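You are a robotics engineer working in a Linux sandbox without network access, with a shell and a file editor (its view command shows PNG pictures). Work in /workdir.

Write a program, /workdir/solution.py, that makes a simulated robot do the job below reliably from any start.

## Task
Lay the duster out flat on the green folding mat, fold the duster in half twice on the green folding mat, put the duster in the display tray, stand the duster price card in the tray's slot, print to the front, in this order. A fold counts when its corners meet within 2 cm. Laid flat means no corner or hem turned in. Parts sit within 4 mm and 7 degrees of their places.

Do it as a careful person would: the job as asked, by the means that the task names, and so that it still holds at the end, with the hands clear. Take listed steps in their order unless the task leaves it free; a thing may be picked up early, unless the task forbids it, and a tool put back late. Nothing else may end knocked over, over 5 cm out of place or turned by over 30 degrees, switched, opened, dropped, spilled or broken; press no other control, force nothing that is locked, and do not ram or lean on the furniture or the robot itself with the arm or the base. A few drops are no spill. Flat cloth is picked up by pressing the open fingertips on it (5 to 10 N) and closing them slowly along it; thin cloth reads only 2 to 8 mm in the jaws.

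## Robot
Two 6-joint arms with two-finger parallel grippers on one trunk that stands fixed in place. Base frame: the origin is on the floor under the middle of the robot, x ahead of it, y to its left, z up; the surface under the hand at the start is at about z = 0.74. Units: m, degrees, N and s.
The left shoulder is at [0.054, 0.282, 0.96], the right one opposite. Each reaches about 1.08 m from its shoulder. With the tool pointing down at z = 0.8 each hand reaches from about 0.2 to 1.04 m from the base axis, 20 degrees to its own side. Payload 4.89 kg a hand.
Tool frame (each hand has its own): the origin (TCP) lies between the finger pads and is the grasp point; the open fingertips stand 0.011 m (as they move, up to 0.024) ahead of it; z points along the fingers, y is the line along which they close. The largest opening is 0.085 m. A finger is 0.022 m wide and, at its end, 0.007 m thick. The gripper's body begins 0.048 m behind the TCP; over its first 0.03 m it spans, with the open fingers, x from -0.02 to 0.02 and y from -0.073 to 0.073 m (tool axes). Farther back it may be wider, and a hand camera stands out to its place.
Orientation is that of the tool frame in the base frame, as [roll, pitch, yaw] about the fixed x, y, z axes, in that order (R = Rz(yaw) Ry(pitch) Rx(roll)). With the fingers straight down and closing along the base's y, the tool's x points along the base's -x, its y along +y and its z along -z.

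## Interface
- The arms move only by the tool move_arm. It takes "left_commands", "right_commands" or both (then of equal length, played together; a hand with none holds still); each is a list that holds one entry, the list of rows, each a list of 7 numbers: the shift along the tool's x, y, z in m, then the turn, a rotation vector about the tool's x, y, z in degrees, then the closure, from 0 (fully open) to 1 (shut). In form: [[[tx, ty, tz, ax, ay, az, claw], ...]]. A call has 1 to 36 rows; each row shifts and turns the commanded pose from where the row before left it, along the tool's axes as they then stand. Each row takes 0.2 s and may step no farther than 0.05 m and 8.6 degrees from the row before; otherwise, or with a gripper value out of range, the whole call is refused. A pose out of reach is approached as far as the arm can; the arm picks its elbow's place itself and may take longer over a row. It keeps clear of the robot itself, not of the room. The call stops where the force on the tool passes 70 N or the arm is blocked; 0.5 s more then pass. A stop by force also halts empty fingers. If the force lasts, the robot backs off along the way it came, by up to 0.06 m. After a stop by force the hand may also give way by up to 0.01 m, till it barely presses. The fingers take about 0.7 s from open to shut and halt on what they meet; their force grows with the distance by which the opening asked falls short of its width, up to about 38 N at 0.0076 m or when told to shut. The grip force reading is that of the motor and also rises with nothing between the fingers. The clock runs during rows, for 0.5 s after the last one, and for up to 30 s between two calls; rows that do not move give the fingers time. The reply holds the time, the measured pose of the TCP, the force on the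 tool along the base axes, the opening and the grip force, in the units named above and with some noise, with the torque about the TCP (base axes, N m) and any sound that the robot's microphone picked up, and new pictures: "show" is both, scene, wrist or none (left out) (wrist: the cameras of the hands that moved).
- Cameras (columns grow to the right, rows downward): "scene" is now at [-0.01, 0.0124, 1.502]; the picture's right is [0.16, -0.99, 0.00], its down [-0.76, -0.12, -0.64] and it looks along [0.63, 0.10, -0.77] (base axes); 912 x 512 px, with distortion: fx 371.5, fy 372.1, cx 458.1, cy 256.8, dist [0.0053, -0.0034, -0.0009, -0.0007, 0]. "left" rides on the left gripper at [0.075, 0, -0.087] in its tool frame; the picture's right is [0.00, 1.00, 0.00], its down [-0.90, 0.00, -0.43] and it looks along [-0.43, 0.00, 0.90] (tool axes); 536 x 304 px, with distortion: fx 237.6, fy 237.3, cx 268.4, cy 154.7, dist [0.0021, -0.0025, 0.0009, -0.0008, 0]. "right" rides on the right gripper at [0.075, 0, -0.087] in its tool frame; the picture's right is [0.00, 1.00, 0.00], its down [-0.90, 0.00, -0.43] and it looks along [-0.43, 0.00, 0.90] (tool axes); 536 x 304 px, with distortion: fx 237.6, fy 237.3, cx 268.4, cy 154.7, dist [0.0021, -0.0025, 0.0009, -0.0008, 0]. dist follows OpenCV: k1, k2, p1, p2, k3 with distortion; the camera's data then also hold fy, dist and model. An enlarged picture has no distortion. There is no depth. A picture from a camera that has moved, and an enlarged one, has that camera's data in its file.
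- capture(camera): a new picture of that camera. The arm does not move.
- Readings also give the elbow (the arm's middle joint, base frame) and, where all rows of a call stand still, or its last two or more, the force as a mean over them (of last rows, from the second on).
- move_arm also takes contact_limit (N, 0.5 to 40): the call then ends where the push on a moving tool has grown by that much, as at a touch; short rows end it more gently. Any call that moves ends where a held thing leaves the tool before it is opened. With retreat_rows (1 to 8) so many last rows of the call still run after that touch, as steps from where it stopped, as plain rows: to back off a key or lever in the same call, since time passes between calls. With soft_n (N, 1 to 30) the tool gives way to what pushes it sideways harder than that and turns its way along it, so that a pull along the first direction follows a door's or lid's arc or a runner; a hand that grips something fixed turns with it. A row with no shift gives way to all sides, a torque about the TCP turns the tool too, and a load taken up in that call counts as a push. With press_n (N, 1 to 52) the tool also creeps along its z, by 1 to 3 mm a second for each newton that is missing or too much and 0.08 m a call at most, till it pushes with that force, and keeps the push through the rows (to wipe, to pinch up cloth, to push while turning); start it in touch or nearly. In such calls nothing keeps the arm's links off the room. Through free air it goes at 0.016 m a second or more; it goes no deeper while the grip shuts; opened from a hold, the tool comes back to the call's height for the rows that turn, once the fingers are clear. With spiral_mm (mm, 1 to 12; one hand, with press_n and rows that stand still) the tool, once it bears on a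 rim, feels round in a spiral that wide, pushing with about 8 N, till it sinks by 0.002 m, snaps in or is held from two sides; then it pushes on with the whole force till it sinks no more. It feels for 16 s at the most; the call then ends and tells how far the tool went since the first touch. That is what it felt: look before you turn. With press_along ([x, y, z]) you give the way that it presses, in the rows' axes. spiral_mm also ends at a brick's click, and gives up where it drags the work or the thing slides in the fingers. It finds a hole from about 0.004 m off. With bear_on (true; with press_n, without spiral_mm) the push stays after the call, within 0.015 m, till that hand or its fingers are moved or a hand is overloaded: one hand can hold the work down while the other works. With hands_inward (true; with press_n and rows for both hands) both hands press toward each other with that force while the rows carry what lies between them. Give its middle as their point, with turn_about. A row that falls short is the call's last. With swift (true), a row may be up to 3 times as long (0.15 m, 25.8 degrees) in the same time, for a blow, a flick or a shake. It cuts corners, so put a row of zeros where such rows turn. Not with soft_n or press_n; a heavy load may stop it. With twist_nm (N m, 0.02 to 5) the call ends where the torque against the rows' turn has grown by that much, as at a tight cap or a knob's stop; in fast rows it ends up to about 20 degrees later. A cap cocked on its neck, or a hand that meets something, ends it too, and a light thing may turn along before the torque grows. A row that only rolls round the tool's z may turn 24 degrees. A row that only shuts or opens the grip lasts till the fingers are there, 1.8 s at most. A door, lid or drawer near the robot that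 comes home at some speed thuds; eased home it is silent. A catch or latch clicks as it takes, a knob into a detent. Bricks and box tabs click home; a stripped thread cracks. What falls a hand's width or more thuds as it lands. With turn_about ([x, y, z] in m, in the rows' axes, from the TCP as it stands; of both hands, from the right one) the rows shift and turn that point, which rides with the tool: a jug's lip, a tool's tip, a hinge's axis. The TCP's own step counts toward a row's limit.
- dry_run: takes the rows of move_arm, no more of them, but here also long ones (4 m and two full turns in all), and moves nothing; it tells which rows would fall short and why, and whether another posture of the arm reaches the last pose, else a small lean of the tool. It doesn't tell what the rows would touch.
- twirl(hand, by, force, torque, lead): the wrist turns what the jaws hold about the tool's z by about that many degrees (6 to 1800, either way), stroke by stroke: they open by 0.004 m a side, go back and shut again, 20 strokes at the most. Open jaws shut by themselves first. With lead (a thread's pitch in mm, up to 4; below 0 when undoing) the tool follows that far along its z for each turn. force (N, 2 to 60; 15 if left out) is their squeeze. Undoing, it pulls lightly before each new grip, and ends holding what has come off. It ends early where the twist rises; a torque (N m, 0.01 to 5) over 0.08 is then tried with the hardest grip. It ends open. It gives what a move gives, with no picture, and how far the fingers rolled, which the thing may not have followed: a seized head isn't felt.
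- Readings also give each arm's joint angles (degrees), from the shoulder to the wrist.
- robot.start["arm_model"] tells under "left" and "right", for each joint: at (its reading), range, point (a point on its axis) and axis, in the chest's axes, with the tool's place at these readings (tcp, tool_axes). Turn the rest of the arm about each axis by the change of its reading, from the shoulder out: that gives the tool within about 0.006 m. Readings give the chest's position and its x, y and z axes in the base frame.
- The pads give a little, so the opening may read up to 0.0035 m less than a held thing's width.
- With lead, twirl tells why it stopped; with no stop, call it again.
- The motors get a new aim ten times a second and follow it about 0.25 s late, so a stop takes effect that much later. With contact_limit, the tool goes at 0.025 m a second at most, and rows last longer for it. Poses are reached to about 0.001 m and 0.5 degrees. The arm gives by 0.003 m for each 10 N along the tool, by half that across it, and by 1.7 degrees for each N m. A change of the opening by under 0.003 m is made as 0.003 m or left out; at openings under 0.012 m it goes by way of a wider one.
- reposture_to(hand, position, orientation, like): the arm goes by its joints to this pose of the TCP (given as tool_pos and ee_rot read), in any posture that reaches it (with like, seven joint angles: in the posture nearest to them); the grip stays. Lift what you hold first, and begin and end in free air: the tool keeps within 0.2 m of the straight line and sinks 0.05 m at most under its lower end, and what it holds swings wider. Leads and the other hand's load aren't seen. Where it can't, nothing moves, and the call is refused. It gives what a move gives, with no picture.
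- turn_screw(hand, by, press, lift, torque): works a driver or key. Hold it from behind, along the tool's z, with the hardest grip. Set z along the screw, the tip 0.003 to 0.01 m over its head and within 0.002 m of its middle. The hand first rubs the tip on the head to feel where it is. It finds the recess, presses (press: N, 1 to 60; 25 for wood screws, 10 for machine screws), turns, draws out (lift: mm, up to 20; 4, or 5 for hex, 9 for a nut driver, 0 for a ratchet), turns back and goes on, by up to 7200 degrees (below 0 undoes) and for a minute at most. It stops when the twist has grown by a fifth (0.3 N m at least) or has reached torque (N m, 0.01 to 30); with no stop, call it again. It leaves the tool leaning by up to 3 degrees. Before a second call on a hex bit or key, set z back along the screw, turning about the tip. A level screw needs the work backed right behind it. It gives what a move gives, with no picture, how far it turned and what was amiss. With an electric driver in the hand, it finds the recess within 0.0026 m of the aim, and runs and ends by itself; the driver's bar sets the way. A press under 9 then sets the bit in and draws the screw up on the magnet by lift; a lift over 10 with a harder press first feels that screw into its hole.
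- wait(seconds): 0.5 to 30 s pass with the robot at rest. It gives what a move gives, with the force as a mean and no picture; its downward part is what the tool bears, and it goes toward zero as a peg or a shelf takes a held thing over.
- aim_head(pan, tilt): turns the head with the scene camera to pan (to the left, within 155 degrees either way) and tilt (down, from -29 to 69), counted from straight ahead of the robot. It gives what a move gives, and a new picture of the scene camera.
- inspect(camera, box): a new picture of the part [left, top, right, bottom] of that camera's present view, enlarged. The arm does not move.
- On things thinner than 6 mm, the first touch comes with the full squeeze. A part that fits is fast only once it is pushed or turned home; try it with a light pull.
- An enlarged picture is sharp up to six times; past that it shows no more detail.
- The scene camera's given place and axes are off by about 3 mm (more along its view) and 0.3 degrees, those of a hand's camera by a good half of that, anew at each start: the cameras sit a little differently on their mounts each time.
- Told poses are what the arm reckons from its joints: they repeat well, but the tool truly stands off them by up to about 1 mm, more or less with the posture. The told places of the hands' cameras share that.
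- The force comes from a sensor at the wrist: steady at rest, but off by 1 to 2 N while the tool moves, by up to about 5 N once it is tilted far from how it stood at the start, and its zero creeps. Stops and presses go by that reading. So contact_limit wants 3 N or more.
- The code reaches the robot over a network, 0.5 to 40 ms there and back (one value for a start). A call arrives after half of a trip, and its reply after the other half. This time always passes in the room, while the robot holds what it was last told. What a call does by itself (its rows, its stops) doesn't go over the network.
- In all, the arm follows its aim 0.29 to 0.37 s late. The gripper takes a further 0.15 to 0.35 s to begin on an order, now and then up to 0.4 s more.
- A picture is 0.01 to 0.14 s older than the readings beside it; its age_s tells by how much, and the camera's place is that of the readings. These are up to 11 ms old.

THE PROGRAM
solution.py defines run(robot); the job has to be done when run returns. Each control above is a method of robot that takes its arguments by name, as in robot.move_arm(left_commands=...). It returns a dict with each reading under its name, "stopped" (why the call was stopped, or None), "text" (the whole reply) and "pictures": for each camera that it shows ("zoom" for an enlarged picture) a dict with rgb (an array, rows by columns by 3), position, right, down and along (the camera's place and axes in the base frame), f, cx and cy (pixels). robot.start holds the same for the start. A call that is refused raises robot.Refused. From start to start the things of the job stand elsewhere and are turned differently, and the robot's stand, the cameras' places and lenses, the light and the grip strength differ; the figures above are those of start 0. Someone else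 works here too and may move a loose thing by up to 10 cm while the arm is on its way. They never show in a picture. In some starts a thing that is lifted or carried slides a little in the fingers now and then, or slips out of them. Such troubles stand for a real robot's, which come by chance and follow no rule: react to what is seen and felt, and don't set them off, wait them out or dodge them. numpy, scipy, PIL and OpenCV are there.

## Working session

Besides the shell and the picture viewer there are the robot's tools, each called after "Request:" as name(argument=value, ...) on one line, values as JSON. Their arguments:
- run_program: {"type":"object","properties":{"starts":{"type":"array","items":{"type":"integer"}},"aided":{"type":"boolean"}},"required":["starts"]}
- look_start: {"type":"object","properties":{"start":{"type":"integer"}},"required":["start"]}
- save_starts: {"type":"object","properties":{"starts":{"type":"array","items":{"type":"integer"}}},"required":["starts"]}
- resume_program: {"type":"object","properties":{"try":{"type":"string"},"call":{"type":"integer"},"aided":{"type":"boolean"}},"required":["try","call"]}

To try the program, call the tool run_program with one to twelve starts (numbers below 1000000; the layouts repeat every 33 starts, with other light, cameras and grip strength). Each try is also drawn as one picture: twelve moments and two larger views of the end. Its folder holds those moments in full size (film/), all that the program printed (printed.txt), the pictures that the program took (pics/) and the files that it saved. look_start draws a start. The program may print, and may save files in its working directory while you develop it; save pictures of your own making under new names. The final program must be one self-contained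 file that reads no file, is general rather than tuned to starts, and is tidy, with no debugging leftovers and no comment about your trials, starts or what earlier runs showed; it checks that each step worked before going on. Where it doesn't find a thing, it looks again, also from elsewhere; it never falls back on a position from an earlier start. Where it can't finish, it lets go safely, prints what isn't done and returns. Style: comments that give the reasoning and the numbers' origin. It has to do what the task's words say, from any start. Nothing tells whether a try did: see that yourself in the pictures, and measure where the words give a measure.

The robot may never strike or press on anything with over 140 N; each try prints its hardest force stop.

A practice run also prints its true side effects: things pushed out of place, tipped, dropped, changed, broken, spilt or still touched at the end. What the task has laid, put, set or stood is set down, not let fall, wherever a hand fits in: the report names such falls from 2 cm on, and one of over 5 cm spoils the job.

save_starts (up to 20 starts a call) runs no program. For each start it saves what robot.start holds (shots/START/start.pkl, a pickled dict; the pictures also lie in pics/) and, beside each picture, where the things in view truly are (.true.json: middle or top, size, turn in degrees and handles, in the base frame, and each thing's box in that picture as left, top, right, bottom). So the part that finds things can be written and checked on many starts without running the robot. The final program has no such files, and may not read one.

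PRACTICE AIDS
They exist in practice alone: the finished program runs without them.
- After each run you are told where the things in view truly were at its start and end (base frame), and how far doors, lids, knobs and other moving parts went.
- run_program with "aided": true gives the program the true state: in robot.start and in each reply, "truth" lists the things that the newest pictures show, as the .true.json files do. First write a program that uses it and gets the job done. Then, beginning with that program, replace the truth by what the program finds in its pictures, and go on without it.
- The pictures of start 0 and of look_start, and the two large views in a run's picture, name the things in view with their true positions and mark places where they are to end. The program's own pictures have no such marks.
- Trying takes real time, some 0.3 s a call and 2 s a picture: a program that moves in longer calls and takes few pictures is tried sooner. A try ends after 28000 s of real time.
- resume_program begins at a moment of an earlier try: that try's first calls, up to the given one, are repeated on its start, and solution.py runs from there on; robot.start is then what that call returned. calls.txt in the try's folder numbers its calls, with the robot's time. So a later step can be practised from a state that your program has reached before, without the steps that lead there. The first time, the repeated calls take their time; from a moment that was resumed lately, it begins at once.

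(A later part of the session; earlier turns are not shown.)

```bash
cd /workdir; cat src/a5*.py src/a6*.py src/a8*.py
```

```text
# ---------------------------------------------------------------- laying the duster out
#
# The cloth keeps its bends, even when it hangs. What does undo them is the table's front edge:
# a hem that is drawn up over it comes out straight.

EDGE = -0.21         # that edge, a little in front of the mat


class Layer(Hands):
    def draw_up(self, duster):
        """Hangs the duster by its best two corners in front of the table and draws it up over the edge."""
        grasps = {}
        for h, corner in zip(HANDS, duster.handles()):
            swing = wrap(bearing(-Y - SIDE[h] * X) - bearing(corner.inward))
            grasps[h] = Grasp(corner.at + 0.016 * corner.inward, bearing(corner.inward), ZERO, swing)
        self.pinch(duster, grasps, 0.065, 5, play=30)
        self.lift(0.07)
        self.span = min(self.span - 0.005, 0.275)
        self.grips = {h: g.heading + g.swing + 180 * round(wrap(self.pose(h).heading - g.heading) / 180)
                      for h, g in grasps.items()}
        self.carry([(0, -0.05, 0.33, 0), (0, EDGE - 0.07, 0.35, 0)], step=0.04, rest=2)
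        self.tauten(2.5, 0.32)
        self.carry([(0, EDGE - 0.07, 0.06, 0), (0, -0.15, 0.03, 0)], step=0.04)
        self.carry([(0, 0.105, 0.025, 0), (0, 0.135, 0.002, 0)], lean=30 * Y)
        self.let_go(HANDS, 0.05)

    def draw_off(self, duster, hem):
        """Hangs the duster over the mat by the red line next to a hem, and trails it till that hem overhangs the edge."""
        back = toward(duster.square.turn + 90 * (hem + 1))
        edges = {'left': duster.crossing((hem - 1) % 4, 0.89), 'right': duster.crossing(hem + 1, 0.11)}
        self.pinch(duster, {h: Grasp(edge + 0.014 * inward + P.get('row', 0.005) * back + CLOTH * UP, bearing(inward), ZERO, -90 * hem)
                            for h, (edge, inward) in edges.items()}, 0.055, 7)
        self.lift(0.05)
        turn = self.line()[1]
        # While it is turned to the front it keeps to the tray's side, where the right hand reaches it well.
        swing = [(0.08 * np.sin(np.radians(turn * k)), 0.14 - 0.16 * k, 0.3 - 0.08 * k * k, turn * k)
                 for k in np.linspace(1, 0, 2 + int(abs(turn) / 30))]
        self.carry(swing, step=0.04, rest=2)
        self.tauten(P.get('tense', 2), self.span + 0.02)
        keep(self, self.robot.inspect(camera='scene', box=self.sbox(0.2, 0.36))['pictures']['zoom'], 'hang0')  #D
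        # The lower hem touches at a height of 0.25 m. It is dragged from then on: pushed down, it would turn under.
        dz = P.get('dz', 0)
        self.carry([(0, y, z, 0) for y, z in ((0.12, 0.262 + dz), (0, 0.225 + dz), (-0.09, 0.16), (-0.17, 0.07), (EDGE - 0.02, 0.01))])
        self.let_go(HANDS, 0.05)

    def pull_back(self, duster):
        """Slides the duster to the middle of the mat, with a finger on each end of its back hem."""
        right, left = duster.ends[2:]
        line = unit(right - left)
        middle = (left + right) / 2 - across(line) * DUSTER / 2
        spots = {h: end + 0.025 * (-across(line) - SIDE[h] * line) + 0.003 * UP for h, end in zip(HANDS, (left, right))}
        ways = {h: placed(spot - middle, Thing(ZERO, -bearing(line))) - spot for h, spot in spots.items()}
        poses = {}
        for h in HANDS:      # each hand leans as much as the farther end of its way needs
            far = max(ZERO, ways[h], key=lambda way: norm(spots[h] + way - self.base(h)))
            poses[h] = shifted(self.stance(h, Grasp(spots[h] + far, self.pose(h).heading), 0, 45), -far)
        self.move({h: [self.reach(h, spots[h] + 0.07 * UP, *p[1:])] for h, p in poses.items()}, opening=0)
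        self.stroke(poses, ways, 4)

    def put_back(self):
        """After a setback: whichever hand still holds the duster trails it down onto the mat."""
        holding = [h for h in HANDS if self.holds(h)]
        empty = [h for h in HANDS if h not in holding]
        if empty:
            self.grip(empty, [0.05] * 2)
            self.move({h: [self.aside(h, (0.25 - self.tips(h)[2]).clip(0) * UP), self.parking(h)] for h in empty})
        if len(holding) == 2:
            self.lift(max(self.line()[0][2], 0.3))
            self.span = min(self.span, 0.28)
            self.carry([(0, -0.1, 0.3, 0), (0, 0.1, 0.015, 0)])
        for h in holding[:len(holding) % 2]:
            spots = (point(*self.tips(h)[:2], 0.33), point(0.05, -0.12, 0.36), point(0.05 + 0.07 * SIDE[h], 0.13, 0.015))
            self.move({h: [self.reach(h, spot, self.pose(h).heading, most=70) for spot in spots]}, step=0.035)
        if holding:
            self.let_go(holding, 0.05)

    def parking(self, hand):
        """A pose in which the hand is out of the other one's way."""
        out = unit(level(-self.base(hand)))
        return Pose(level(self.base(hand)) + 0.5 * out + 0.3 * UP, bearing(out))


# ---------------------------------------------------------------- folding
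#
# Each fold is made by lifting the duster by the two ends of the fold-to-be. The halves then hang
# level with each other, and stay so as the duster is trailed down onto the mat.

HANG = 0.185         # a half of the duster hangs free from this height
STAGGER = 0.015


class Folder(Layer):
    def drape(self, start, turn, travel, low, opening, splay=0, roll=20):
        """Lays the duster, which hangs at start, down along a quarter circle, dragging its lower edges straight."""
        way = toward(turn - 90)
        path = ((0.01, 0.155), (travel - 0.128, 0.115), (travel - 0.068, 0.06), (travel - 0.023, 0.022), (travel, low))
        stations = [(*(start + run * way + height * UP), turn) for run, height in path]
        self.carry(stations[:3], splay, step=0.02)
        self.carry(stations[3:], splay, -roll * way, step=0.02)
        self.let_go(HANDS, opening)

    def fold_once(self, duster):
        """Leaves the fold toward the tray and the hems away from it."""
        edges = {'left': duster.crossing(LEFT), 'right': duster.crossing(RIGHT)}
        self.pinch(duster, {h: Grasp(edge + 0.014 * inward + CLOTH * UP, bearing(inward), ZERO, 90)
                            for h, (edge, inward) in edges.items()}, 0.055, 7)
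        self.lift(HANG, step=0.025)
        self.tauten(2, self.span + 0.02)
        middle, turn = self.line()
        start = point(-0.015, -0.02)
        self.carry([(*(middle + (start + HANG * UP - middle) * k), turn + (90 - turn) * k)
                    for k in np.linspace(0, 1, 7)[1:]], step=0.025, rest=3)
        self.tauten(2, self.span + 0.01)
        self.drape(start, 90, 0.178, 0.008, 0.04)

    def stagger(self, duster):
        """Slides the upper hem back at its middle till a strip of the lower one lies bare; gives the new view and that width."""
        for _ in range(4):
            edge, inward = duster.crossing(LEFT)
            # The upper layer's first red line runs 0.04 m from its hem. If that layer juts out, the whole is wider.
            bare = duster.red_line(edge + 0.02 * across(inward), -0.04 * across(inward), np.linspace(0.03, 0.075, 46)) - 0.04
            hidden = 2 * max((duster.crossing(RIGHT)[0] - edge) @ inward - DUSTER / 2, 0) * (bare < 0.003)
            print('  bare', round(bare, 4), round(hidden, 4))  #D
            if bare > P.get('enough', 0.008):
                return duster, bare
            spot = edge + (bare + 0.022) * inward + 0.005 * UP
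            pose = self.stance('left', Grasp(spot, bearing(inward)), 0.055)
            self.stroke(self.close_in(duster, {'left': spot}, {'left': pose}, 0.055),
                        {'left': (P.get('stag', STAGGER) + 0.001 - bare + hidden) * inward}, 3, 0.055, pace=0.015)
            duster = self.survey()
            if duster.folds() != 1:
                break
        raise Setback('the upper layer would not slide back')

    def fold_again(self, duster):
        """Leaves the second fold toward the front.

        Fingers set on the open side take only the upper layer. So that one is slid back, and the fingers
        lean so that their lowest edge bears on the bare strip: its pleat then carries both layers."""
        duster, bare = self.stagger(duster)
        (edge, inward), (loop, _) = duster.crossing(LEFT), duster.crossing(RIGHT)
        a = P.get('lean', 30)
        self.pinch(duster, {'left': Grasp(edge + (0.45 * bare + 0.01) * inward + CLOTH * UP, bearing(inward), a * inward),
                            'right': Grasp(loop - P.get('rd', 0.018) * inward + 0.005 * UP, bearing(-inward), -P.get('rl', 10) * inward)}, 0.055, 7)
        self.lift(0.06, splay=18, step=0.02)
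        self.tauten(1.2, self.span + 0.015)
        for h in HANDS: keep(self, self.robot.capture(camera=h)['pictures'][h], 'lift2')  #D
        (x, y, _), turn = self.line()
        start = point(0.095, P.get('v2', 0.12))
        self.carry([(x, y, HANG, turn), (*start[:2], HANG, 0)], 18, step=0.025, rest=3)
        keep(self, self.robot.inspect(camera='scene', box=self.sbox())['pictures']['zoom'], 'hang2')  #D
        self.drape(start, 0, start[1] + 0.093, 0.012, 0.04, 18)

    def carry_to_tray(self, duster):
        """Lifts the duster by the ends of its second fold and trails it down into the tray."""
        if self.tray is None:
            raise Setback('the tray is not in view')
        line = unit(duster.ends[1] - duster.ends[0])
        self.pinch(duster, {h: Grasp(end - SIDE[h] * 0.02 * line + 0.008 * across(line) + 0.004 * UP, bearing(-SIDE[h] * line),
                                     15 * across(line) - SIDE[h] * 14 * line) for h, end in zip(HANDS, duster.ends)}, 0.045, 7)
        self.lift(0.03, splay=14, step=0.02)
        middle, turn = self.line()
        # It hangs 0.015 m inside the back wall, and the fingers open as far inside the front one.
        start = placed(P.get('v3', 0.092) * Y, self.tray)
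        self.carry([(*(middle + run * across(line))[:2], z, turn) for run, z in ((0.03, 0.08), (0.08, 0.16), (0.1, 0.22))]
                   + [(*placed(point(0, 0.07, 0.22), self.tray), self.tray.turn)], 14, step=0.025, rest=2)
        self.tauten(1, self.span + 0.01)
        self.check_tray()
        self.carry([(*placed(point(0, P.get('v3', 0.092), 0.18), self.tray), self.tray.turn)], 14, step=0.02)
        self.drape(placed(point(0, P.get('v3', 0.092), 0.002), self.tray), self.tray.turn, P.get('v3', 0.092) + 0.078, 0.012, 0.025, 14)

    def check_tray(self):
        self.now = self.robot.wait(seconds=0.5)  #D
        for h in HANDS: keep(self, self.robot.capture(camera=h)['pictures'][h], 'overtray')  #D

    def in_tray(self):
        """The duster as it lies in the tray, or None."""
        self.look_out()
        views = [self.zoom(self.far, placed(box((-0.16, 0.16), (-0.16, 0.16), (0,)), self.tray))]
        duster = find_duster(Patch(views, self.tray.at + 0.01 * UP, 0.2))
        seen(self, duster, views, 'tray')  #D
        return duster


# ---------------------------------------------------------------- the job

class Job(Clerk):
    def duster_steps(self):
        """Looks before every move and takes the next step from what it sees, so a step that failed is done over."""
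        earned = 0      # how many folds there may be: one more than were last seen, in order, on the mat
        hems = []       # the hems to take next
        for _ in range(P.get('moves', 24)):
            try:
                duster = self.survey()
                folds = duster.folds()
                if folds is not None and folds <= earned and np.abs(duster.ends[:, :2]).max() < 0.2:
                    earned, hems = folds + 1, []
                    print('STEP', folds)  #D
                    (self.fold_once, self.fold_again, self.carry_to_tray)[folds](duster)
                    if folds == 2:
                        duster = self.in_tray()
                        return
                    continue
                if earned > 1 and P.get('stop'): return  #D
                earned = 0
                if (duster.rim[:, 1] < EDGE + 0.01).sum() > 50:
                    print('PULL')  #D
                    self.pull_back(duster)
                elif duster.area < 0.62 * DUSTER ** 2 or not hems:
                    print('UP')  #D
                    hems = [FRONT] + [RIGHT] * 4
                    self.draw_up(duster)
                else:
                    print('OFF', hems[0])  #D
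                    self.draw_off(duster, hems.pop(0))
            except Setback as setback:
                print('Setback:', setback)
                self.put_back()
        raise Setback('the duster is not folded in the tray')
```

```bash
cd /workdir; cat src/a2.py src/a2b.py src/a3.py src/a7.py; cat dev/log.py
```

```text
# ---------------------------------------------------------------- seeing

class View:
    """A picture, with its camera placed in the work frame."""

    def __init__(self, picture, arms):
        self.rgb = np.asarray(picture['rgb'], np.float32)
        self.eye = arms.local(picture['position'])
        self.axes = np.array([picture[k] for k in ('right', 'down', 'along')]) @ arms.frame
        self.focal = np.array([picture['f'], picture.get('fy', picture['f'])])
        self.middle = np.array([picture['cx'], picture['cy']])
        self.dist = np.array(picture.get('dist', np.zeros(5)), float)

    def pixels(self, places):
        d = (np.asarray(places) - self.eye) @ self.axes.T
        x, y = np.moveaxis(np.clip(d[..., :2] / np.maximum(d[..., 2:], 1e-3), -2, 2), -1, 0)
        k1, k2, p1, p2, k3 = self.dist
        r2 = x * x + y * y
        radial = 1 + r2 * (k1 + r2 * (k2 + r2 * k3))
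        bent = [x * radial + 2 * p1 * x * y + p2 * (r2 + 2 * x * x), y * radial + p1 * (r2 + 2 * y * y) + 2 * p2 * x * y]
        return np.stack(bent, -1) * self.focal + self.middle

    def colours(self, places):
        """The colours seen at a grid of places; black outside the picture."""
        at = self.pixels(places).astype(np.float32)
        return cv2.remap(self.rgb, at[..., 0], at[..., 1], cv2.INTER_LINEAR)

    def moved(self, places, origin, normal):
        """Where the lines of sight to places meet the plane through origin."""
        rays = places - self.eye
        return self.eye + rays * ((origin - self.eye) @ normal) / (rays @ normal)[..., None]


class Patch:
    """Views from one place drawn to scale on a plane: columns run along first, rows along second."""

    def __init__(self, views, middle, half, pitch=0.001, first=X, second=Y):
        count = np.round(np.broadcast_to(half, 2) / pitch).astype(int)
        self.pitch, self.steps = pitch, np.array([first, second]) * pitch
        self.corner = middle - count @ self.steps
        cells = np.stack(np.meshgrid(*(np.arange(2 * n + 1) for n in count)), -1)
        self.places = self.place(cells)
        self.view = views[0]
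        self.rgb = np.max([view.colours(self.places) for view in views], 0)
        self.r, self.g, self.b = np.moveaxis(cv2.GaussianBlur(self.rgb, (0, 0), 0.8), -1, 0)

    def place(self, cells):
        return self.corner + np.asarray(cells) @ self.steps

    def sample(self, image, places):
        cells = (np.asarray(places) - self.corner) @ np.linalg.pinv(self.steps)
        return ndimage.map_coordinates(image.astype(np.float32), [cells[..., 1], cells[..., 0]], order=1)

    # Colours are told by the channels' ratios, which shade and exposure leave alone.

    def green(self):
        return (self.g > 1.35 * self.r + 2) & (self.g > 1.08 * self.b)

    def red(self):
        return (self.r > 1.45 * self.g + 6) & (self.r > 1.45 * self.b + 6) & (self.g < 1.6 * self.b + 6)

    def yellowish(self):
        """Duster, card and wood. A blurred edge is taken where the colour has fallen to about half."""
        yellow = np.minimum(self.r, self.g) - self.b
        near = ndimage.maximum_filter(yellow, int(0.009 / self.pitch))
        return (yellow > 0.42 * near) & (yellow > 0.25 * self.g + 4)

    def hue(self):
        """0 for red, 1 for pure yellow: wood is at 0.6, the duster at 0.8, the card at 1."""
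        return (self.g - self.b) / np.maximum(self.r - self.b, 1)

    def piece(self, mask, least, low=-9, high=9, join=0.):
        """The mask's largest piece of such a hue and area, with like ones within join of it; or None."""
        closed = cv2.morphologyEx(mask.astype(np.uint8), cv2.MORPH_CLOSE, np.ones((5, 5), np.uint8))
        count, labels, stats, middles = cv2.connectedComponentsWithStats(closed)
        hue, areas = self.hue(), stats[:, 4] * self.pitch ** 2
        like = [k for k in range(1, count) if areas[k] > least / 8 and low < np.median(hue[labels == k]) < high]
        main = max(like, key=areas.__getitem__, default=0)
        like = [k for k in like if norm(middles[k] - middles[main]) * self.pitch <= join]
        return ndimage.binary_fill_holes(np.isin(labels, like)) if areas[like].sum() > least else None

    def stripes(self):
        """How much redder than the cloth round it each place is: the duster's check reads 0.1 to 0.3."""
        hue = np.where(self.yellowish() | (self.r > self.b + 30), self.hue(), 1).clip(0, 1)
        size = np.ones((int(0.007 / self.pitch) | 1,) * 2, np.uint8)
        return cv2.morphologyEx(hue.astype(np.float32), cv2.MORPH_BLACKHAT, size)

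    def outline(self, mask):
        """The places along the rim of the mask's largest piece."""
        rims = cv2.findContours(mask.astype(np.uint8), cv2.RETR_EXTERNAL, cv2.CHAIN_APPROX_NONE)[0]
        return self.place(max(rims, key=cv2.contourArea)[:, 0]) if rims else np.zeros((0, 3))

    def fit(self, mask, model, starts):
        """The parameters with which the points of model cast the mask's convex outline, and the mean miss.

        The two outlines are compared by how far they reach in each of 48 directions."""
        first, second = self.steps / self.pitch
        fan = np.array([np.cos(a) * first + np.sin(a) * second for a in np.arange(48) * np.pi / 24]).T
        seen = (self.places[mask] @ fan).max(0)

        def miss(values):
            return (self.view.moved(model(*values), self.corner, np.cross(first, second)) @ fan).max(0) - seen
        best = min((optimize.least_squares(miss, start, loss='cauchy', f_scale=2 * self.pitch, x_scale='jac')
                    for start in starts), key=lambda result: result.cost)
        return best.x, float(np.abs(best.fun).mean())


def bounding_box(places):
    """Middle, sides and bearing (within 45 degrees) of the smallest rectangle round these places."""
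    middle, sides, turn = cv2.minAreaRect(places[:, :2].astype(np.float32))
    quarters = round(turn / 90)
    return point(*middle), np.roll(sides, quarters), turn - 90 * quarters


def find_mat(view, near, half):
    """The mat's middle and the bearing of the side that the tray stands at, or None."""
    patch = Patch([view], near, half, 0.003)
    rim = patch.outline(ndimage.binary_opening(patch.green(), iterations=2))
    if len(rim) < 100:
        return None
    middle, sides, turn = bounding_box(rim)
    beside = np.linalg.norm(patch.places - middle, axis=-1) < 0.5
    tray = ndimage.binary_opening(patch.red() & beside, iterations=4)
    if np.abs(sides - MAT.mean()).max() > 0.025 or tray.sum() * patch.pitch ** 2 < 0.01:
        return None
    return middle, turn + 90 * round((bearing(patch.places[tray].mean(0) - middle) - turn) / 90)


# Sizes of the things, with heights counted from the mat's top. The table is 2 mm lower.
TABLE, RIM, SLOT_TOP, STAND_TOP = -0.002, 0.027, 0.048, 0.022
SLOT_BACK, SLOT_LENGTH, SLOT_DEPTH = 0.116, 0.101, 0.018
CARD_LENGTH, CARD_HEIGHT, CARD_TOP = 0.098, 0.072, 0.076
Thing = namedtuple('Thing', 'at turn')


def box(xs, ys, zs):
    return np.array([(x, y, z) for x in xs for y in ys for z in zs], float)


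def placed(shape, thing):
    along = toward(thing.turn)
    return thing.at + shape @ np.array([along, across(along), UP])


TRAY = np.vstack([box((-0.11, 0.11), (-0.1, 0.1), (TABLE, RIM)), box((-0.1, 0.1), (-0.11, 0.11), (TABLE, RIM)),
                  box((-0.107, 0.107), (-0.107, 0.107), (TABLE, RIM)),
                  box((-0.055, 0.055), (0.11, 0.122), (TABLE, SLOT_TOP))])
STAND = box((-0.06, 0.06), (-0.025, 0.025), (TABLE, STAND_TOP))
STANDING_CARD = box((-CARD_LENGTH / 2, CARD_LENGTH / 2), (0,), (STAND_TOP, CARD_TOP))


def locate(patch, mask, shape, turns, within):
    """The upright thing of this shape that casts the mask, or None."""
    if mask is None:
        return None
    x, y, _ = patch.places[mask].mean(0)
    (x, y, turn), miss = patch.fit(mask, lambda x, y, turn: placed(shape, Thing(point(x, y), turn)),
                                   [(x, y, turn) for turn in turns])
    return Thing(point(x, y), turn) if miss < within else None


def find_tray(views, near):
    """The tray's middle and turn; its slot is at the back, a quarter turn to the left of that."""
    patch = Patch(views, near + RIM * UP, 0.3, 0.002)
    return locate(patch, patch.piece(ndimage.binary_opening(patch.red()), 0.004), TRAY, (0, 90, 180, 270), 0.005)


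def find_stand(views, near):
    patch = Patch(views, near + STAND_TOP * UP, 0.3, 0.0015)
    yellow = np.minimum(patch.r, patch.g) - patch.b
    wood = ndimage.binary_opening((yellow > 0.25 * patch.g + 2) & (abs(patch.hue() - 0.65) < 0.22), iterations=2)
    # The card may cut the stand's picture in two.
    stand = locate(patch, patch.piece(wood, 0.0015, 0.45, 0.69, join=0.08), STAND, (-60, 0, 60), 0.007)
    return stand and Thing(stand.at, wrap(2 * stand.turn) / 2)


def card_mask(patch):
    """The card is yellow all round its print."""
    return patch.piece(patch.yellowish() & (patch.hue() > 0.9), 5e-4)


def find_slot(view, tray):
    """The two ends of as much of the tray's slot as is in view: a thin dark line with red on both sides."""
    along = toward(tray.turn)
    patch = Patch([view], placed(point(0, SLOT_BACK, SLOT_TOP), tray), (0.066, 0.014), 0.0003, along, across(along))
    redness, red, places = patch.r - patch.g, patch.red(), patch.places[7:-7]      # the banks are 7 rows off
    banks = np.minimum(redness[:-14], redness[14:])
    contrast = np.where(red[:-14] & red[14:], 1 - redness[7:-7] / np.maximum(banks, 1), 0)
    dark = ndimage.binary_opening(contrast > max(0.45 * np.percentile(contrast.max(0), 70), 0.1), np.ones((1, 9)))
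    row = np.argmax(ndimage.uniform_filter1d(dark.sum(1), 5))
    dark[np.abs(np.arange(len(dark)) - row) > 8] = False
    if dark.any(0).sum() * patch.pitch < 0.04:
        return None
    middle, way, _ = line_through(places.swapaxes(0, 1)[dark.T])
    run = (places[dark] - middle) @ way
    return middle + np.outer((run.min(), run.max()), way)


DUSTER = 0.317       # its side
CHECK = 0.059        # the pitch of its five red lines each way; the outer ones run 0.04 m from the hems
CLOTH = 0.002        # the height of one layer
# Corners and hems are counted round from the front left; hem k runs from corner k to the next.
CORNERS = np.array([(-1, -1, 0), (1, -1, 0), (1, 1, 0), (-1, 1, 0)]) * DUSTER / 2
FRONT, RIGHT, BACK, LEFT = range(4)
Corner = namedtuple('Corner', 'at inward merit')


def line_through(places):
    """A point of the best line, its direction from the first place to the last, and the scatter about it."""
    middle = places.mean(0)
    _, spread, directions = np.linalg.svd(places - middle, full_matrices=False)
    return middle, directions[0] * np.sign(directions[0] @ (places[-1] - places[0])), spread[1] / len(places) ** 0.5


class Duster:
    """The duster as one patch shows it."""

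    def __init__(self, patch, mask):
        self.patch, self.mask = patch, mask
        self.stripes = patch.stripes() * ndimage.binary_erosion(mask, iterations=2)
        self.cells = patch.places[mask]
        self.middle, self.area = self.cells.mean(0), mask.sum() * patch.pitch ** 2
        rim = ndimage.gaussian_filter1d(patch.outline(mask), 1.5, axis=0, mode='wrap')
        way = np.r_[0, np.cumsum(np.linalg.norm(np.diff(rim, axis=0), axis=1))]
        self.rim = np.stack([np.interp(np.arange(0, way[-1], 0.002), way, c) for c in rim.T], 1)     # every 2 mm
        self.square = self.check()
        self.ends, self.bows = self.quadrangle()

    def inward(self, place, radius=0.04):
        near = np.linalg.norm(self.cells - place, axis=1) < radius
        return unit(level(self.cells[near].mean(0) - place))

    def corner(self, k):
        """A true corner is square, has straight hems, and a red line meets each hem some 0.04 m from it."""
        tip = self.rim[k]
        hems = [line_through(self.rim.take(k + side * np.arange(3, 21), axis=0, mode='wrap')) for side in (-1, 1)]
        a, b = hems[0][1], hems[1][1]
        angle = np.degrees(np.arccos(np.clip(a @ b, -1, 1)))
        blunt = max(abs(across(d) @ (tip - p)) for p, d, _ in hems)
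        shape = np.exp(-((angle - 92) / 35) ** 2 - ((hems[0][2] + hems[1][2]) / 0.003) ** 2 - (blunt / 0.007) ** 2)
        reach, run = np.linspace(0.031, 0.043, 13)[:, None, None], np.linspace(0.005, 0.04, 18)[:, None]
        check = min(self.patch.sample(self.stripes, tip + reach * p + run * q).mean(1).max() for p, q in ((a, b), (b, a)))
        return Corner(tip, self.inward(tip), shape * (0.4 + 0.6 * min(check / 0.08, 1)))

    def corners(self):
        """Every place where the outline juts out, with its merit (0 to 1) as a corner of the cloth."""
        jut = np.linalg.norm(self.rim - (np.roll(self.rim, 10, 0) + np.roll(self.rim, -10, 0)) / 2, axis=1)
        outside = self.patch.sample(ndimage.uniform_filter(self.mask.astype(float), int(0.03 / self.patch.pitch)), self.rim) < 0.46
        peaks = (jut == ndimage.maximum_filter1d(jut, 17, mode='wrap')) & (jut > 0.004) & outside
        return [self.corner(k) for k in np.flatnonzero(peaks)]

    def handles(self):
        """The two places, from left to right, that are most likely the ends of one hem."""
        def worth(pair):
            a, b = pair
            span, line = norm(b.at - a.at), unit(b.at - a.at)
            one_sided = abs(np.sign((self.cells - a.at) @ across(line)).mean())
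            return (a.merit + b.merit + 0.4 * one_sided + 8 * min(span, 0.3) - 30 * max(span - DUSTER - 0.02, 0)
                    - 1.5 * (1 - line[0]))
        corners = self.corners()
        return max(((a, b) for a in corners for b in corners if b.at[0] > a.at[0]), key=worth)

    def check(self):
        """Where the duster would lie if it were flat, going by the turn and the phase of its check."""
        weights = (self.stripes[self.mask] - 0.04).clip(0)
        cells, weights = self.cells[weights > 0], weights[weights > 0]

        def wave(turn):
            return weights @ np.exp(2j * np.pi * (cells @ toward(turn)) / CHECK)
        turn = max(np.arange(-45., 45), key=lambda turn: abs(wave(turn)) + abs(wave(turn + 90)))
        middle = ZERO
        for along in (turn, turn + 90):
            seen = self.rim @ toward(along)
            line = np.angle(wave(along)) * CHECK / (2 * np.pi)
            middle = middle + toward(along) * (line + CHECK * round(((seen.min() + seen.max()) / 2 - line) / CHECK))
        return Thing(middle, turn)

    def quadrangle(self):
        """The outline's farthest places along the check's diagonals, in the order of CORNERS, and how far each side bows."""
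        picks = [np.argmax(self.rim @ toward(self.square.turn + bearing(corner))) for corner in CORNERS]
        ends, bows = self.rim[picks], []
        for a, b in zip(picks, np.roll(picks, -1)):
            arcs = [np.arange(p, p + (q - p) % len(self.rim) + 1) for p, q in ((a, b), (b, a))]
            side = self.rim.take(min(arcs, key=len), axis=0, mode='wrap')
            bows.append(np.abs((side - self.rim[a]) @ across(unit(self.rim[b] - self.rim[a]))).max())
        return ends * [1, 1, 0], np.array(bows)

    def folds(self):
        """0, 1 or 2 if the duster lies neatly flat, folded once from side to side, or folded twice; else None.

        The least that turns in at a corner or hem is some 0.02 m; layers 0.02 m out of line widen a fold by 0.01 m."""
        sides = np.linalg.norm(np.roll(self.ends, -1, 0) - self.ends, axis=1)
        miss = np.linalg.norm(placed(CORNERS, self.square) - self.ends, axis=1).max()
        if sides.min() > 0.3 and sides.max() < DUSTER + 0.015 and miss < 0.012 and self.bows.max() < 0.011:
            return 0
        # Folded, the cloth fills the box round it; only the ends of a fold may be rounded.
        flat = placed(self.rim - self.square.at, Thing(ZERO, -self.square.turn))[:, :2]
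        low, high = np.percentile(flat, (8, 92), axis=0)
        half, whole = abs(high - low - DUSTER / 2 + 0.002) < 0.012, abs(high - low - DUSTER) < 0.012
        if half[0] and self.area > 0.93 * np.prod(high - low) and self.bows[LEFT] < 0.012:
            return 1 if whole[1] else 2 if half[1] else None
        return None

    def red_line(self, near, along, offsets):
        """Which of these offsets, to the left of the stretch from near along a way, has the most red on it."""
        run = np.linspace(0, 1, 25)[:, None] * along
        return max(offsets, key=lambda offset: self.patch.sample(self.stripes, near + offset * across(unit(along)) + run).mean())

    def crossing(self, side, share=0.5):
        """Where a red line meets this side of the outline, at about that share of its length; and the way inward."""
        inward = toward(self.square.turn + 90 * (side + 1))
        near = self.ends[side] + share * (self.ends[(side + 1) % 4] - self.ends[side])
        near = near + across(inward) * self.red_line(near + 0.01 * inward, 0.05 * inward, np.linspace(-0.02, 0.02, 41))
        rim = self.rim[np.linalg.norm(self.rim - near, axis=1) < 0.035] - near
        if not len(rim):
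            raise Setback('the duster has no straight edge where one should be')
        return near + inward * (rim[np.argsort(np.abs(rim @ across(inward)))[:8]] @ inward).mean(), inward

    def offset(self, view, place):
        """How far outline and check round place lie, in a close view, from where they were seen; None if gone."""
        close = Patch([view], point(*place[:2], CLOTH), 0.05)
        cloth = ndimage.binary_closing(np.pad(close.yellowish(), 3, 'edge'), iterations=2)[3:-3, 3:-3]
        now = np.dstack([cloth, 2 * close.stripes() * cloth]).astype(np.float32)
        then = np.dstack([self.patch.sample(image, close.places) for image in (self.mask, 2 * self.stripes)])
        now, then = (cv2.GaussianBlur(image, (0, 0), 1.5) for image in (now, then))
        play = 16       # mm
        misfit = cv2.matchTemplate(now, then[play:-play, play:-play], cv2.TM_SQDIFF) / (101 - 2 * play) ** 2
        shifts = np.moveaxis(np.mgrid[-play:play + 1, -play:play + 1], 0, -1)[..., ::-1]
        best = np.unravel_index(np.argmin(misfit + 1e-5 * (shifts ** 2).sum(-1)), misfit.shape)
        print('  offset', shifts[best], round(float(misfit[best]), 3))  #D
        return shifts[best] @ close.steps if misfit[best] < 0.1 else None


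def find_duster(patch):
    mask = patch.piece(patch.yellowish(), 0.004, 0.67, 0.93)
    return None if mask is None else Duster(patch, mask)


# ---------------------------------------------------------------- the price card

GRIP_DEPTH = 0.022   # how far the fingertips come down the card's faces


class Clerk(Folder):
    def watch(self, place, turn):
        """The left hand's pose for a view of a card's face at place, from in front and clear of the right hand."""
        return self.gaze('left', place, 0.3, turn + 90, 38 * toward(turn + 90))

    def hover(self, find, thing, offset):
        """Takes the right hand to offset from the thing, following it if it has been moved; gives where it is now."""
        for _ in range(4):
            self.move({'right': [self.reach('right', placed(offset, thing), thing.turn + 180)]}, step=0.03, rest=2, show='wrist')
            before, thing = thing, find([self.shown('right')], thing.at)
            if thing is None:
                break
            if norm(thing.at - before.at) < 0.012 and abs(thing.turn - before.turn) < 8:
                return thing
        raise Setback('card stand or tray is not where it was seen')

    def take_card(self):
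        if self.stand is None:
            raise Setback('the card stand is not in view')
        self.move({'left': [self.watch(placed(point(0, SLOT_BACK, 0.07), self.tray), self.tray.turn)]})
        self.grip(['right'], [0.04])
        self.stand = self.hover(find_stand, self.stand, (CARD_TOP + 0.05) * UP)
        print(' stand', self.stand, err(self, 'card stand', self.stand))  #D
        pose = self.reach('right', self.stand.at + (CARD_TOP - GRIP_DEPTH) * UP, self.stand.turn + 180, most=0)
        if not self.move({'right': [shifted(pose, 0.035 * UP), pose]}, step=0.015, opening=0.03):
            raise Setback('the hand did not get down to the card')
        self.grip(['right'], [0.015, 0.005, 0, 0, 0])
        self.rise(['right'], 0.075, step=0.015)
        self.keep_card()

    def keep_card(self):
        if not self.holds('right'):
            raise Setback('the card is not in the fingers')

    def settle(self, pose):
        """Poses are reached to a millimetre, but read to a tenth of it: so the rest is made good in small steps."""
        for _ in range(5):
            self.move({'right': [pose]}, step=0.02, rest=1)
            if norm(level(self.at('right') - pose.at)) < 0.0003 and abs(wrap(self.pose('right').heading - pose.heading)) < 0.25:
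                break
        self.keep_card()

    def aim_card(self):
        """The pose in which the card's lower edge just enters the slot.

        Card and slot are measured in the same picture each time, so the cameras' own errors drop out."""
        along, back = toward(self.tray.turn), toward(self.tray.turn + 90)
        slot = placed(point(0, SLOT_BACK, SLOT_TOP), self.tray)
        held = CARD_HEIGHT - GRIP_DEPTH
        pose = on_tips(slot + (held + 0.025) * UP + 0.012 * back, self.tray.turn + 180)
        self.move({'left': [self.watch(slot + 0.022 * UP, self.tray.turn)], 'right': [pose]}, step=0.02, rest=2)
        self.keep_card()
        # From the front: where the card's lower edge is along the slot, how high it is, and how it is tilted.
        view = self.zoom('left', slot + box((-0.085, 0.085), (-0.02, 0.03), (-0.01, 0.11)) @ np.array([along, back, UP]))
        ends = find_slot(view, self.tray)
        face = Patch([view], self.tips('right') - 0.015 * UP, (0.08, 0.07), 0.0005, along, UP)
        mask = card_mask(face)
        if ends is None or mask is None or abs(norm(ends[1] - ends[0]) - SLOT_LENGTH) > 0.005:
            raise Setback('card and slot are not both in view')
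        (x, z, _), sides, tilt = bounding_box((face.outline(mask) - self.tips('right')) @ np.array([along, UP, back]).T)
        if abs(sides - (CARD_LENGTH, CARD_HEIGHT)).max() > 0.008:
            raise Setback('the card is not held square')
        # The price labels are white; the card's back is plain yellow.
        if (face.b[mask] > 0.6 * np.median(face.g[mask])).mean() < 0.08:
            raise Setback('the card\'s print faces away')
        x, z, _ = placed(point(x, z), Thing(ZERO, -tilt))
        pose = on_tips(self.tips('right'), pose.heading, -tilt * along)
        spot = self.tips('right') + along * ((ends.mean(0) - self.tips('right')) @ along - x)
        spot[2] = SLOT_TOP + CARD_HEIGHT / 2 - z
        print(' face', round(x, 4), round(z, 4), round(tilt, 1), sides, (ends.mean(0) - slot) * 1000)  #D
        pose = Pose(spot - tip_length(0) * axes(pose)[:, 2], pose.heading, pose.lean)
        # From above, edge-on: how far the card is behind the slot, and how the slot runs.
        self.move({'right': [shifted(pose, 0.005 * UP)]}, step=0.02, rest=2)
        self.keep_card()
        view = self.zoom('right', slot + box((-0.065, 0.065), (-0.03, 0.04), (0,)) @ np.array([along, back, UP]))
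        ends = find_slot(view, self.tray)
        top = Patch([view], point(*self.at('right')[:2], SLOT_TOP + 0.005), (0.065, 0.007), 0.0003, along, back)
        yellow = (np.minimum(top.r, top.g) - top.b).clip(0) * (top.hue() > 0.85)
        edge = top.places[(yellow > 0.5 * yellow.max()) & ((top.places - slot) @ along > 0.025)]
        if ends is None or len(edge) < 50:
            raise Setback('card and slot are not both in view')
        way = unit(ends[1] - ends[0])
        heading = bearing(-way)
        # The card's middle, from its near end and the hand's heading.
        middle = edge.mean(0) + toward(self.pose('right').heading) * ((edge.mean(0) - slot) @ along)
        print(' top', round((middle - self.at('right')) @ back * 1000, 1), round((ends.mean(0) - slot) @ back * 1000, 1), round(wrap(heading - 180), 2))  #D
        behind = (middle - ends[0]) @ across(way)
        now = self.at('right')
        return Pose(pose.at + across(way) * ((now - pose.at) @ across(way) - behind), heading, pose.lean)

    def slot_card(self):
        """Lowers the card into the slot, feeling for it if it lands on the rim, and lets go once it is seated."""
        self.tray = self.hover(find_tray, self.tray, point(0, SLOT_BACK + 0.012, 0.14))
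        print(' tray', self.tray, err(self, 'tray', self.tray))  #D
        for _ in range(3):
            pose = self.aim_card()
            pose = shifted(pose, P.get('off', ZERO))  #D
            self.settle(shifted(pose, 0.005 * UP))
            home = shifted(pose, -(SLOT_DEPTH + 0.006) * UP)
            self.move({'right': [home]}, step=0.003, contact_limit=4)
            print(' tap', (self.at('right') - pose.at) * 1000, self.now['stopped'])  #D
            if pose.at[2] - self.at('right')[2] < 0.01 and self.holds('right'):
                self.send({'right': [[0, 0, 0, 0, 0, 0, 1]] * 3}, press_n=4, spiral_mm=2.5)
                print(' spiral', (self.at('right') - pose.at) * 1000, self.now['stopped'], self.now['text'][:200])  #D
            self.keep_card()
            if pose.at[2] - self.at('right')[2] > 0.01:
                self.grip(['right'], [0.02] * 3)
                self.rise(['right'], 0.08)
                return
            self.rise(['right'], 0.03)
        raise Setback('the card would not go into the slot')


import builtins, time, pickle, traceback
np.set_printoptions(precision=3, suppress=True, linewidth=200)
trace = []; STORE = []; TRUTH = {}; T0 = time.time(); P = {}
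def print(*a):
    with open('log.txt', 'a') as f: builtins.print(*a, file=f)
def truth(rep):
    t = rep.get('truth') or []
    if isinstance(t, dict): t = t['things']
    return {x['name']: x for x in t}
class Spy:
    def __init__(s, r): s.r = r; s.start = r.start; s.Refused = r.Refused; s.calls = 0; TRUTH.update(truth(r.start))
    def __getattr__(s, n):
        def call(**k):
            rep = getattr(s.r, n)(**k); s.calls += 1; TRUTH.update(truth(rep)); return rep
        return call
def keep(s, pic, tag=''):
    STORE.append(dict(pic=pic, frame=(s.origin, s.frame), truth=dict(TRUTH), t=s.now['t'], tag=tag, now={k: v for k, v in s.now.items() if k not in ('pictures', 'truth', 'text')}))
def mm(v): return (np.asarray(v) * 1000).round().astype(int)
def seen(s, d, views, tag='survey'):
    if tag == 'survey':
        for k in (1, 2): STORE[-k]['tag'] = 'survey%d' % (2 - k)
        STORE[-3]['tag'] = 'beside'
    else: STORE[-1]['tag'] = tag
    t = TRUTH.get('duster'); out = []
    if d is not None:
        out += ['folds', d.folds(), 'area', round(d.area / DUSTER ** 2, 2), 'at', mm(d.ends.mean(0)[:2]), d.square.turn, 'sides', mm(np.linalg.norm(np.roll(d.ends, -1, 0) - d.ends, axis=1)), 'bows', mm(d.bows)]
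        if d.area > 0.085: out += ['miss', mm(np.linalg.norm(placed(CORNERS, d.square) - d.ends, axis=1))]
    if t:
        o = s.local(t['own_corners']); out += ['| open', t['lies_open'], 'top', mm(t['top_z'] - 0.742)]
        D = np.linalg.norm(o[:, None] - o, axis=-1); side = np.array([D[k, (k + 1) % 4] for k in range(4)])
        out += ['true', mm(side)]
        if side.max() < 0.07: out += ['GAP', mm(D.max()), *mm(o[np.argsort(o[:, 2])] - o.mean(0) * [1, 1, 0])]
    print(tag.upper(), len(STORE), 'call', s.robot.calls, 't', s.now['t'], *out)
def err(s, name, thing):
    t = TRUTH.get(name)
    if t: return ((thing.at - s.local(t.get('centre', t.get('top'))))[:2] * 1000).round(1), round(wrap(thing.turn - t['yaw'] + bearing(s.frame[:, 0])), 1)
def finish(s):
    pickle.dump(STORE, open('data.pkl', 'wb')); print('END t', s.now['t'], 'real', round(time.time() - T0))
def variant(robot):
    """dev: the layout's number"""
    import json
    me = robot.start['left_tool_pos'] + robot.start['right_tool_pos']
    return int(abs(hash(tuple(me)))) 
def resumed(cls, robot, run):
    """dev: state of an earlier try"""
    now = robot.start; n = int(run.split('start')[-1]); spy = Spy(robot)
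    spy.start = pickle.load(open('/workdir/shots/%d/start.pkl' % (n if n < 33 else n % 33), 'rb'))
    s = cls(spy); s.now = now; s.origin, s.frame = pickle.load(open('/workdir/runs/%s/data.pkl' % run, 'rb'))[-1]['frame']
    s.closure = {h: 1 if s.width(h) < 0.009 else float(np.clip(1 - s.width(h) / JAW, 0, 1)) for h in HANDS}
    s.near, s.far = sorted(HANDS, key=lambda h: norm(s.base(h)))
    return s
def start_no(robot):
    import json
    K = json.load(open('/workdir/dev/keys.json')); me = np.array(robot.start['left_tool_pos'] + robot.start['right_tool_pos'])
    return int(min(K, key=lambda k: norm(np.array(K[k]) - me)))
def sbox(s, w=0.13, d=0.2):
    v = View(s.robot.start['pictures']['scene'], s); c = s.line()[0]; at = v.pixels(c + box((-w, w), (-0.1, 0.1), (-d, 0.03)))
    return [int(x) for x in (*np.clip(at.min(0), 0, [890, 490]), *np.clip(at.max(0), 22, [912, 512]))]
Hands.sbox = sbox
```

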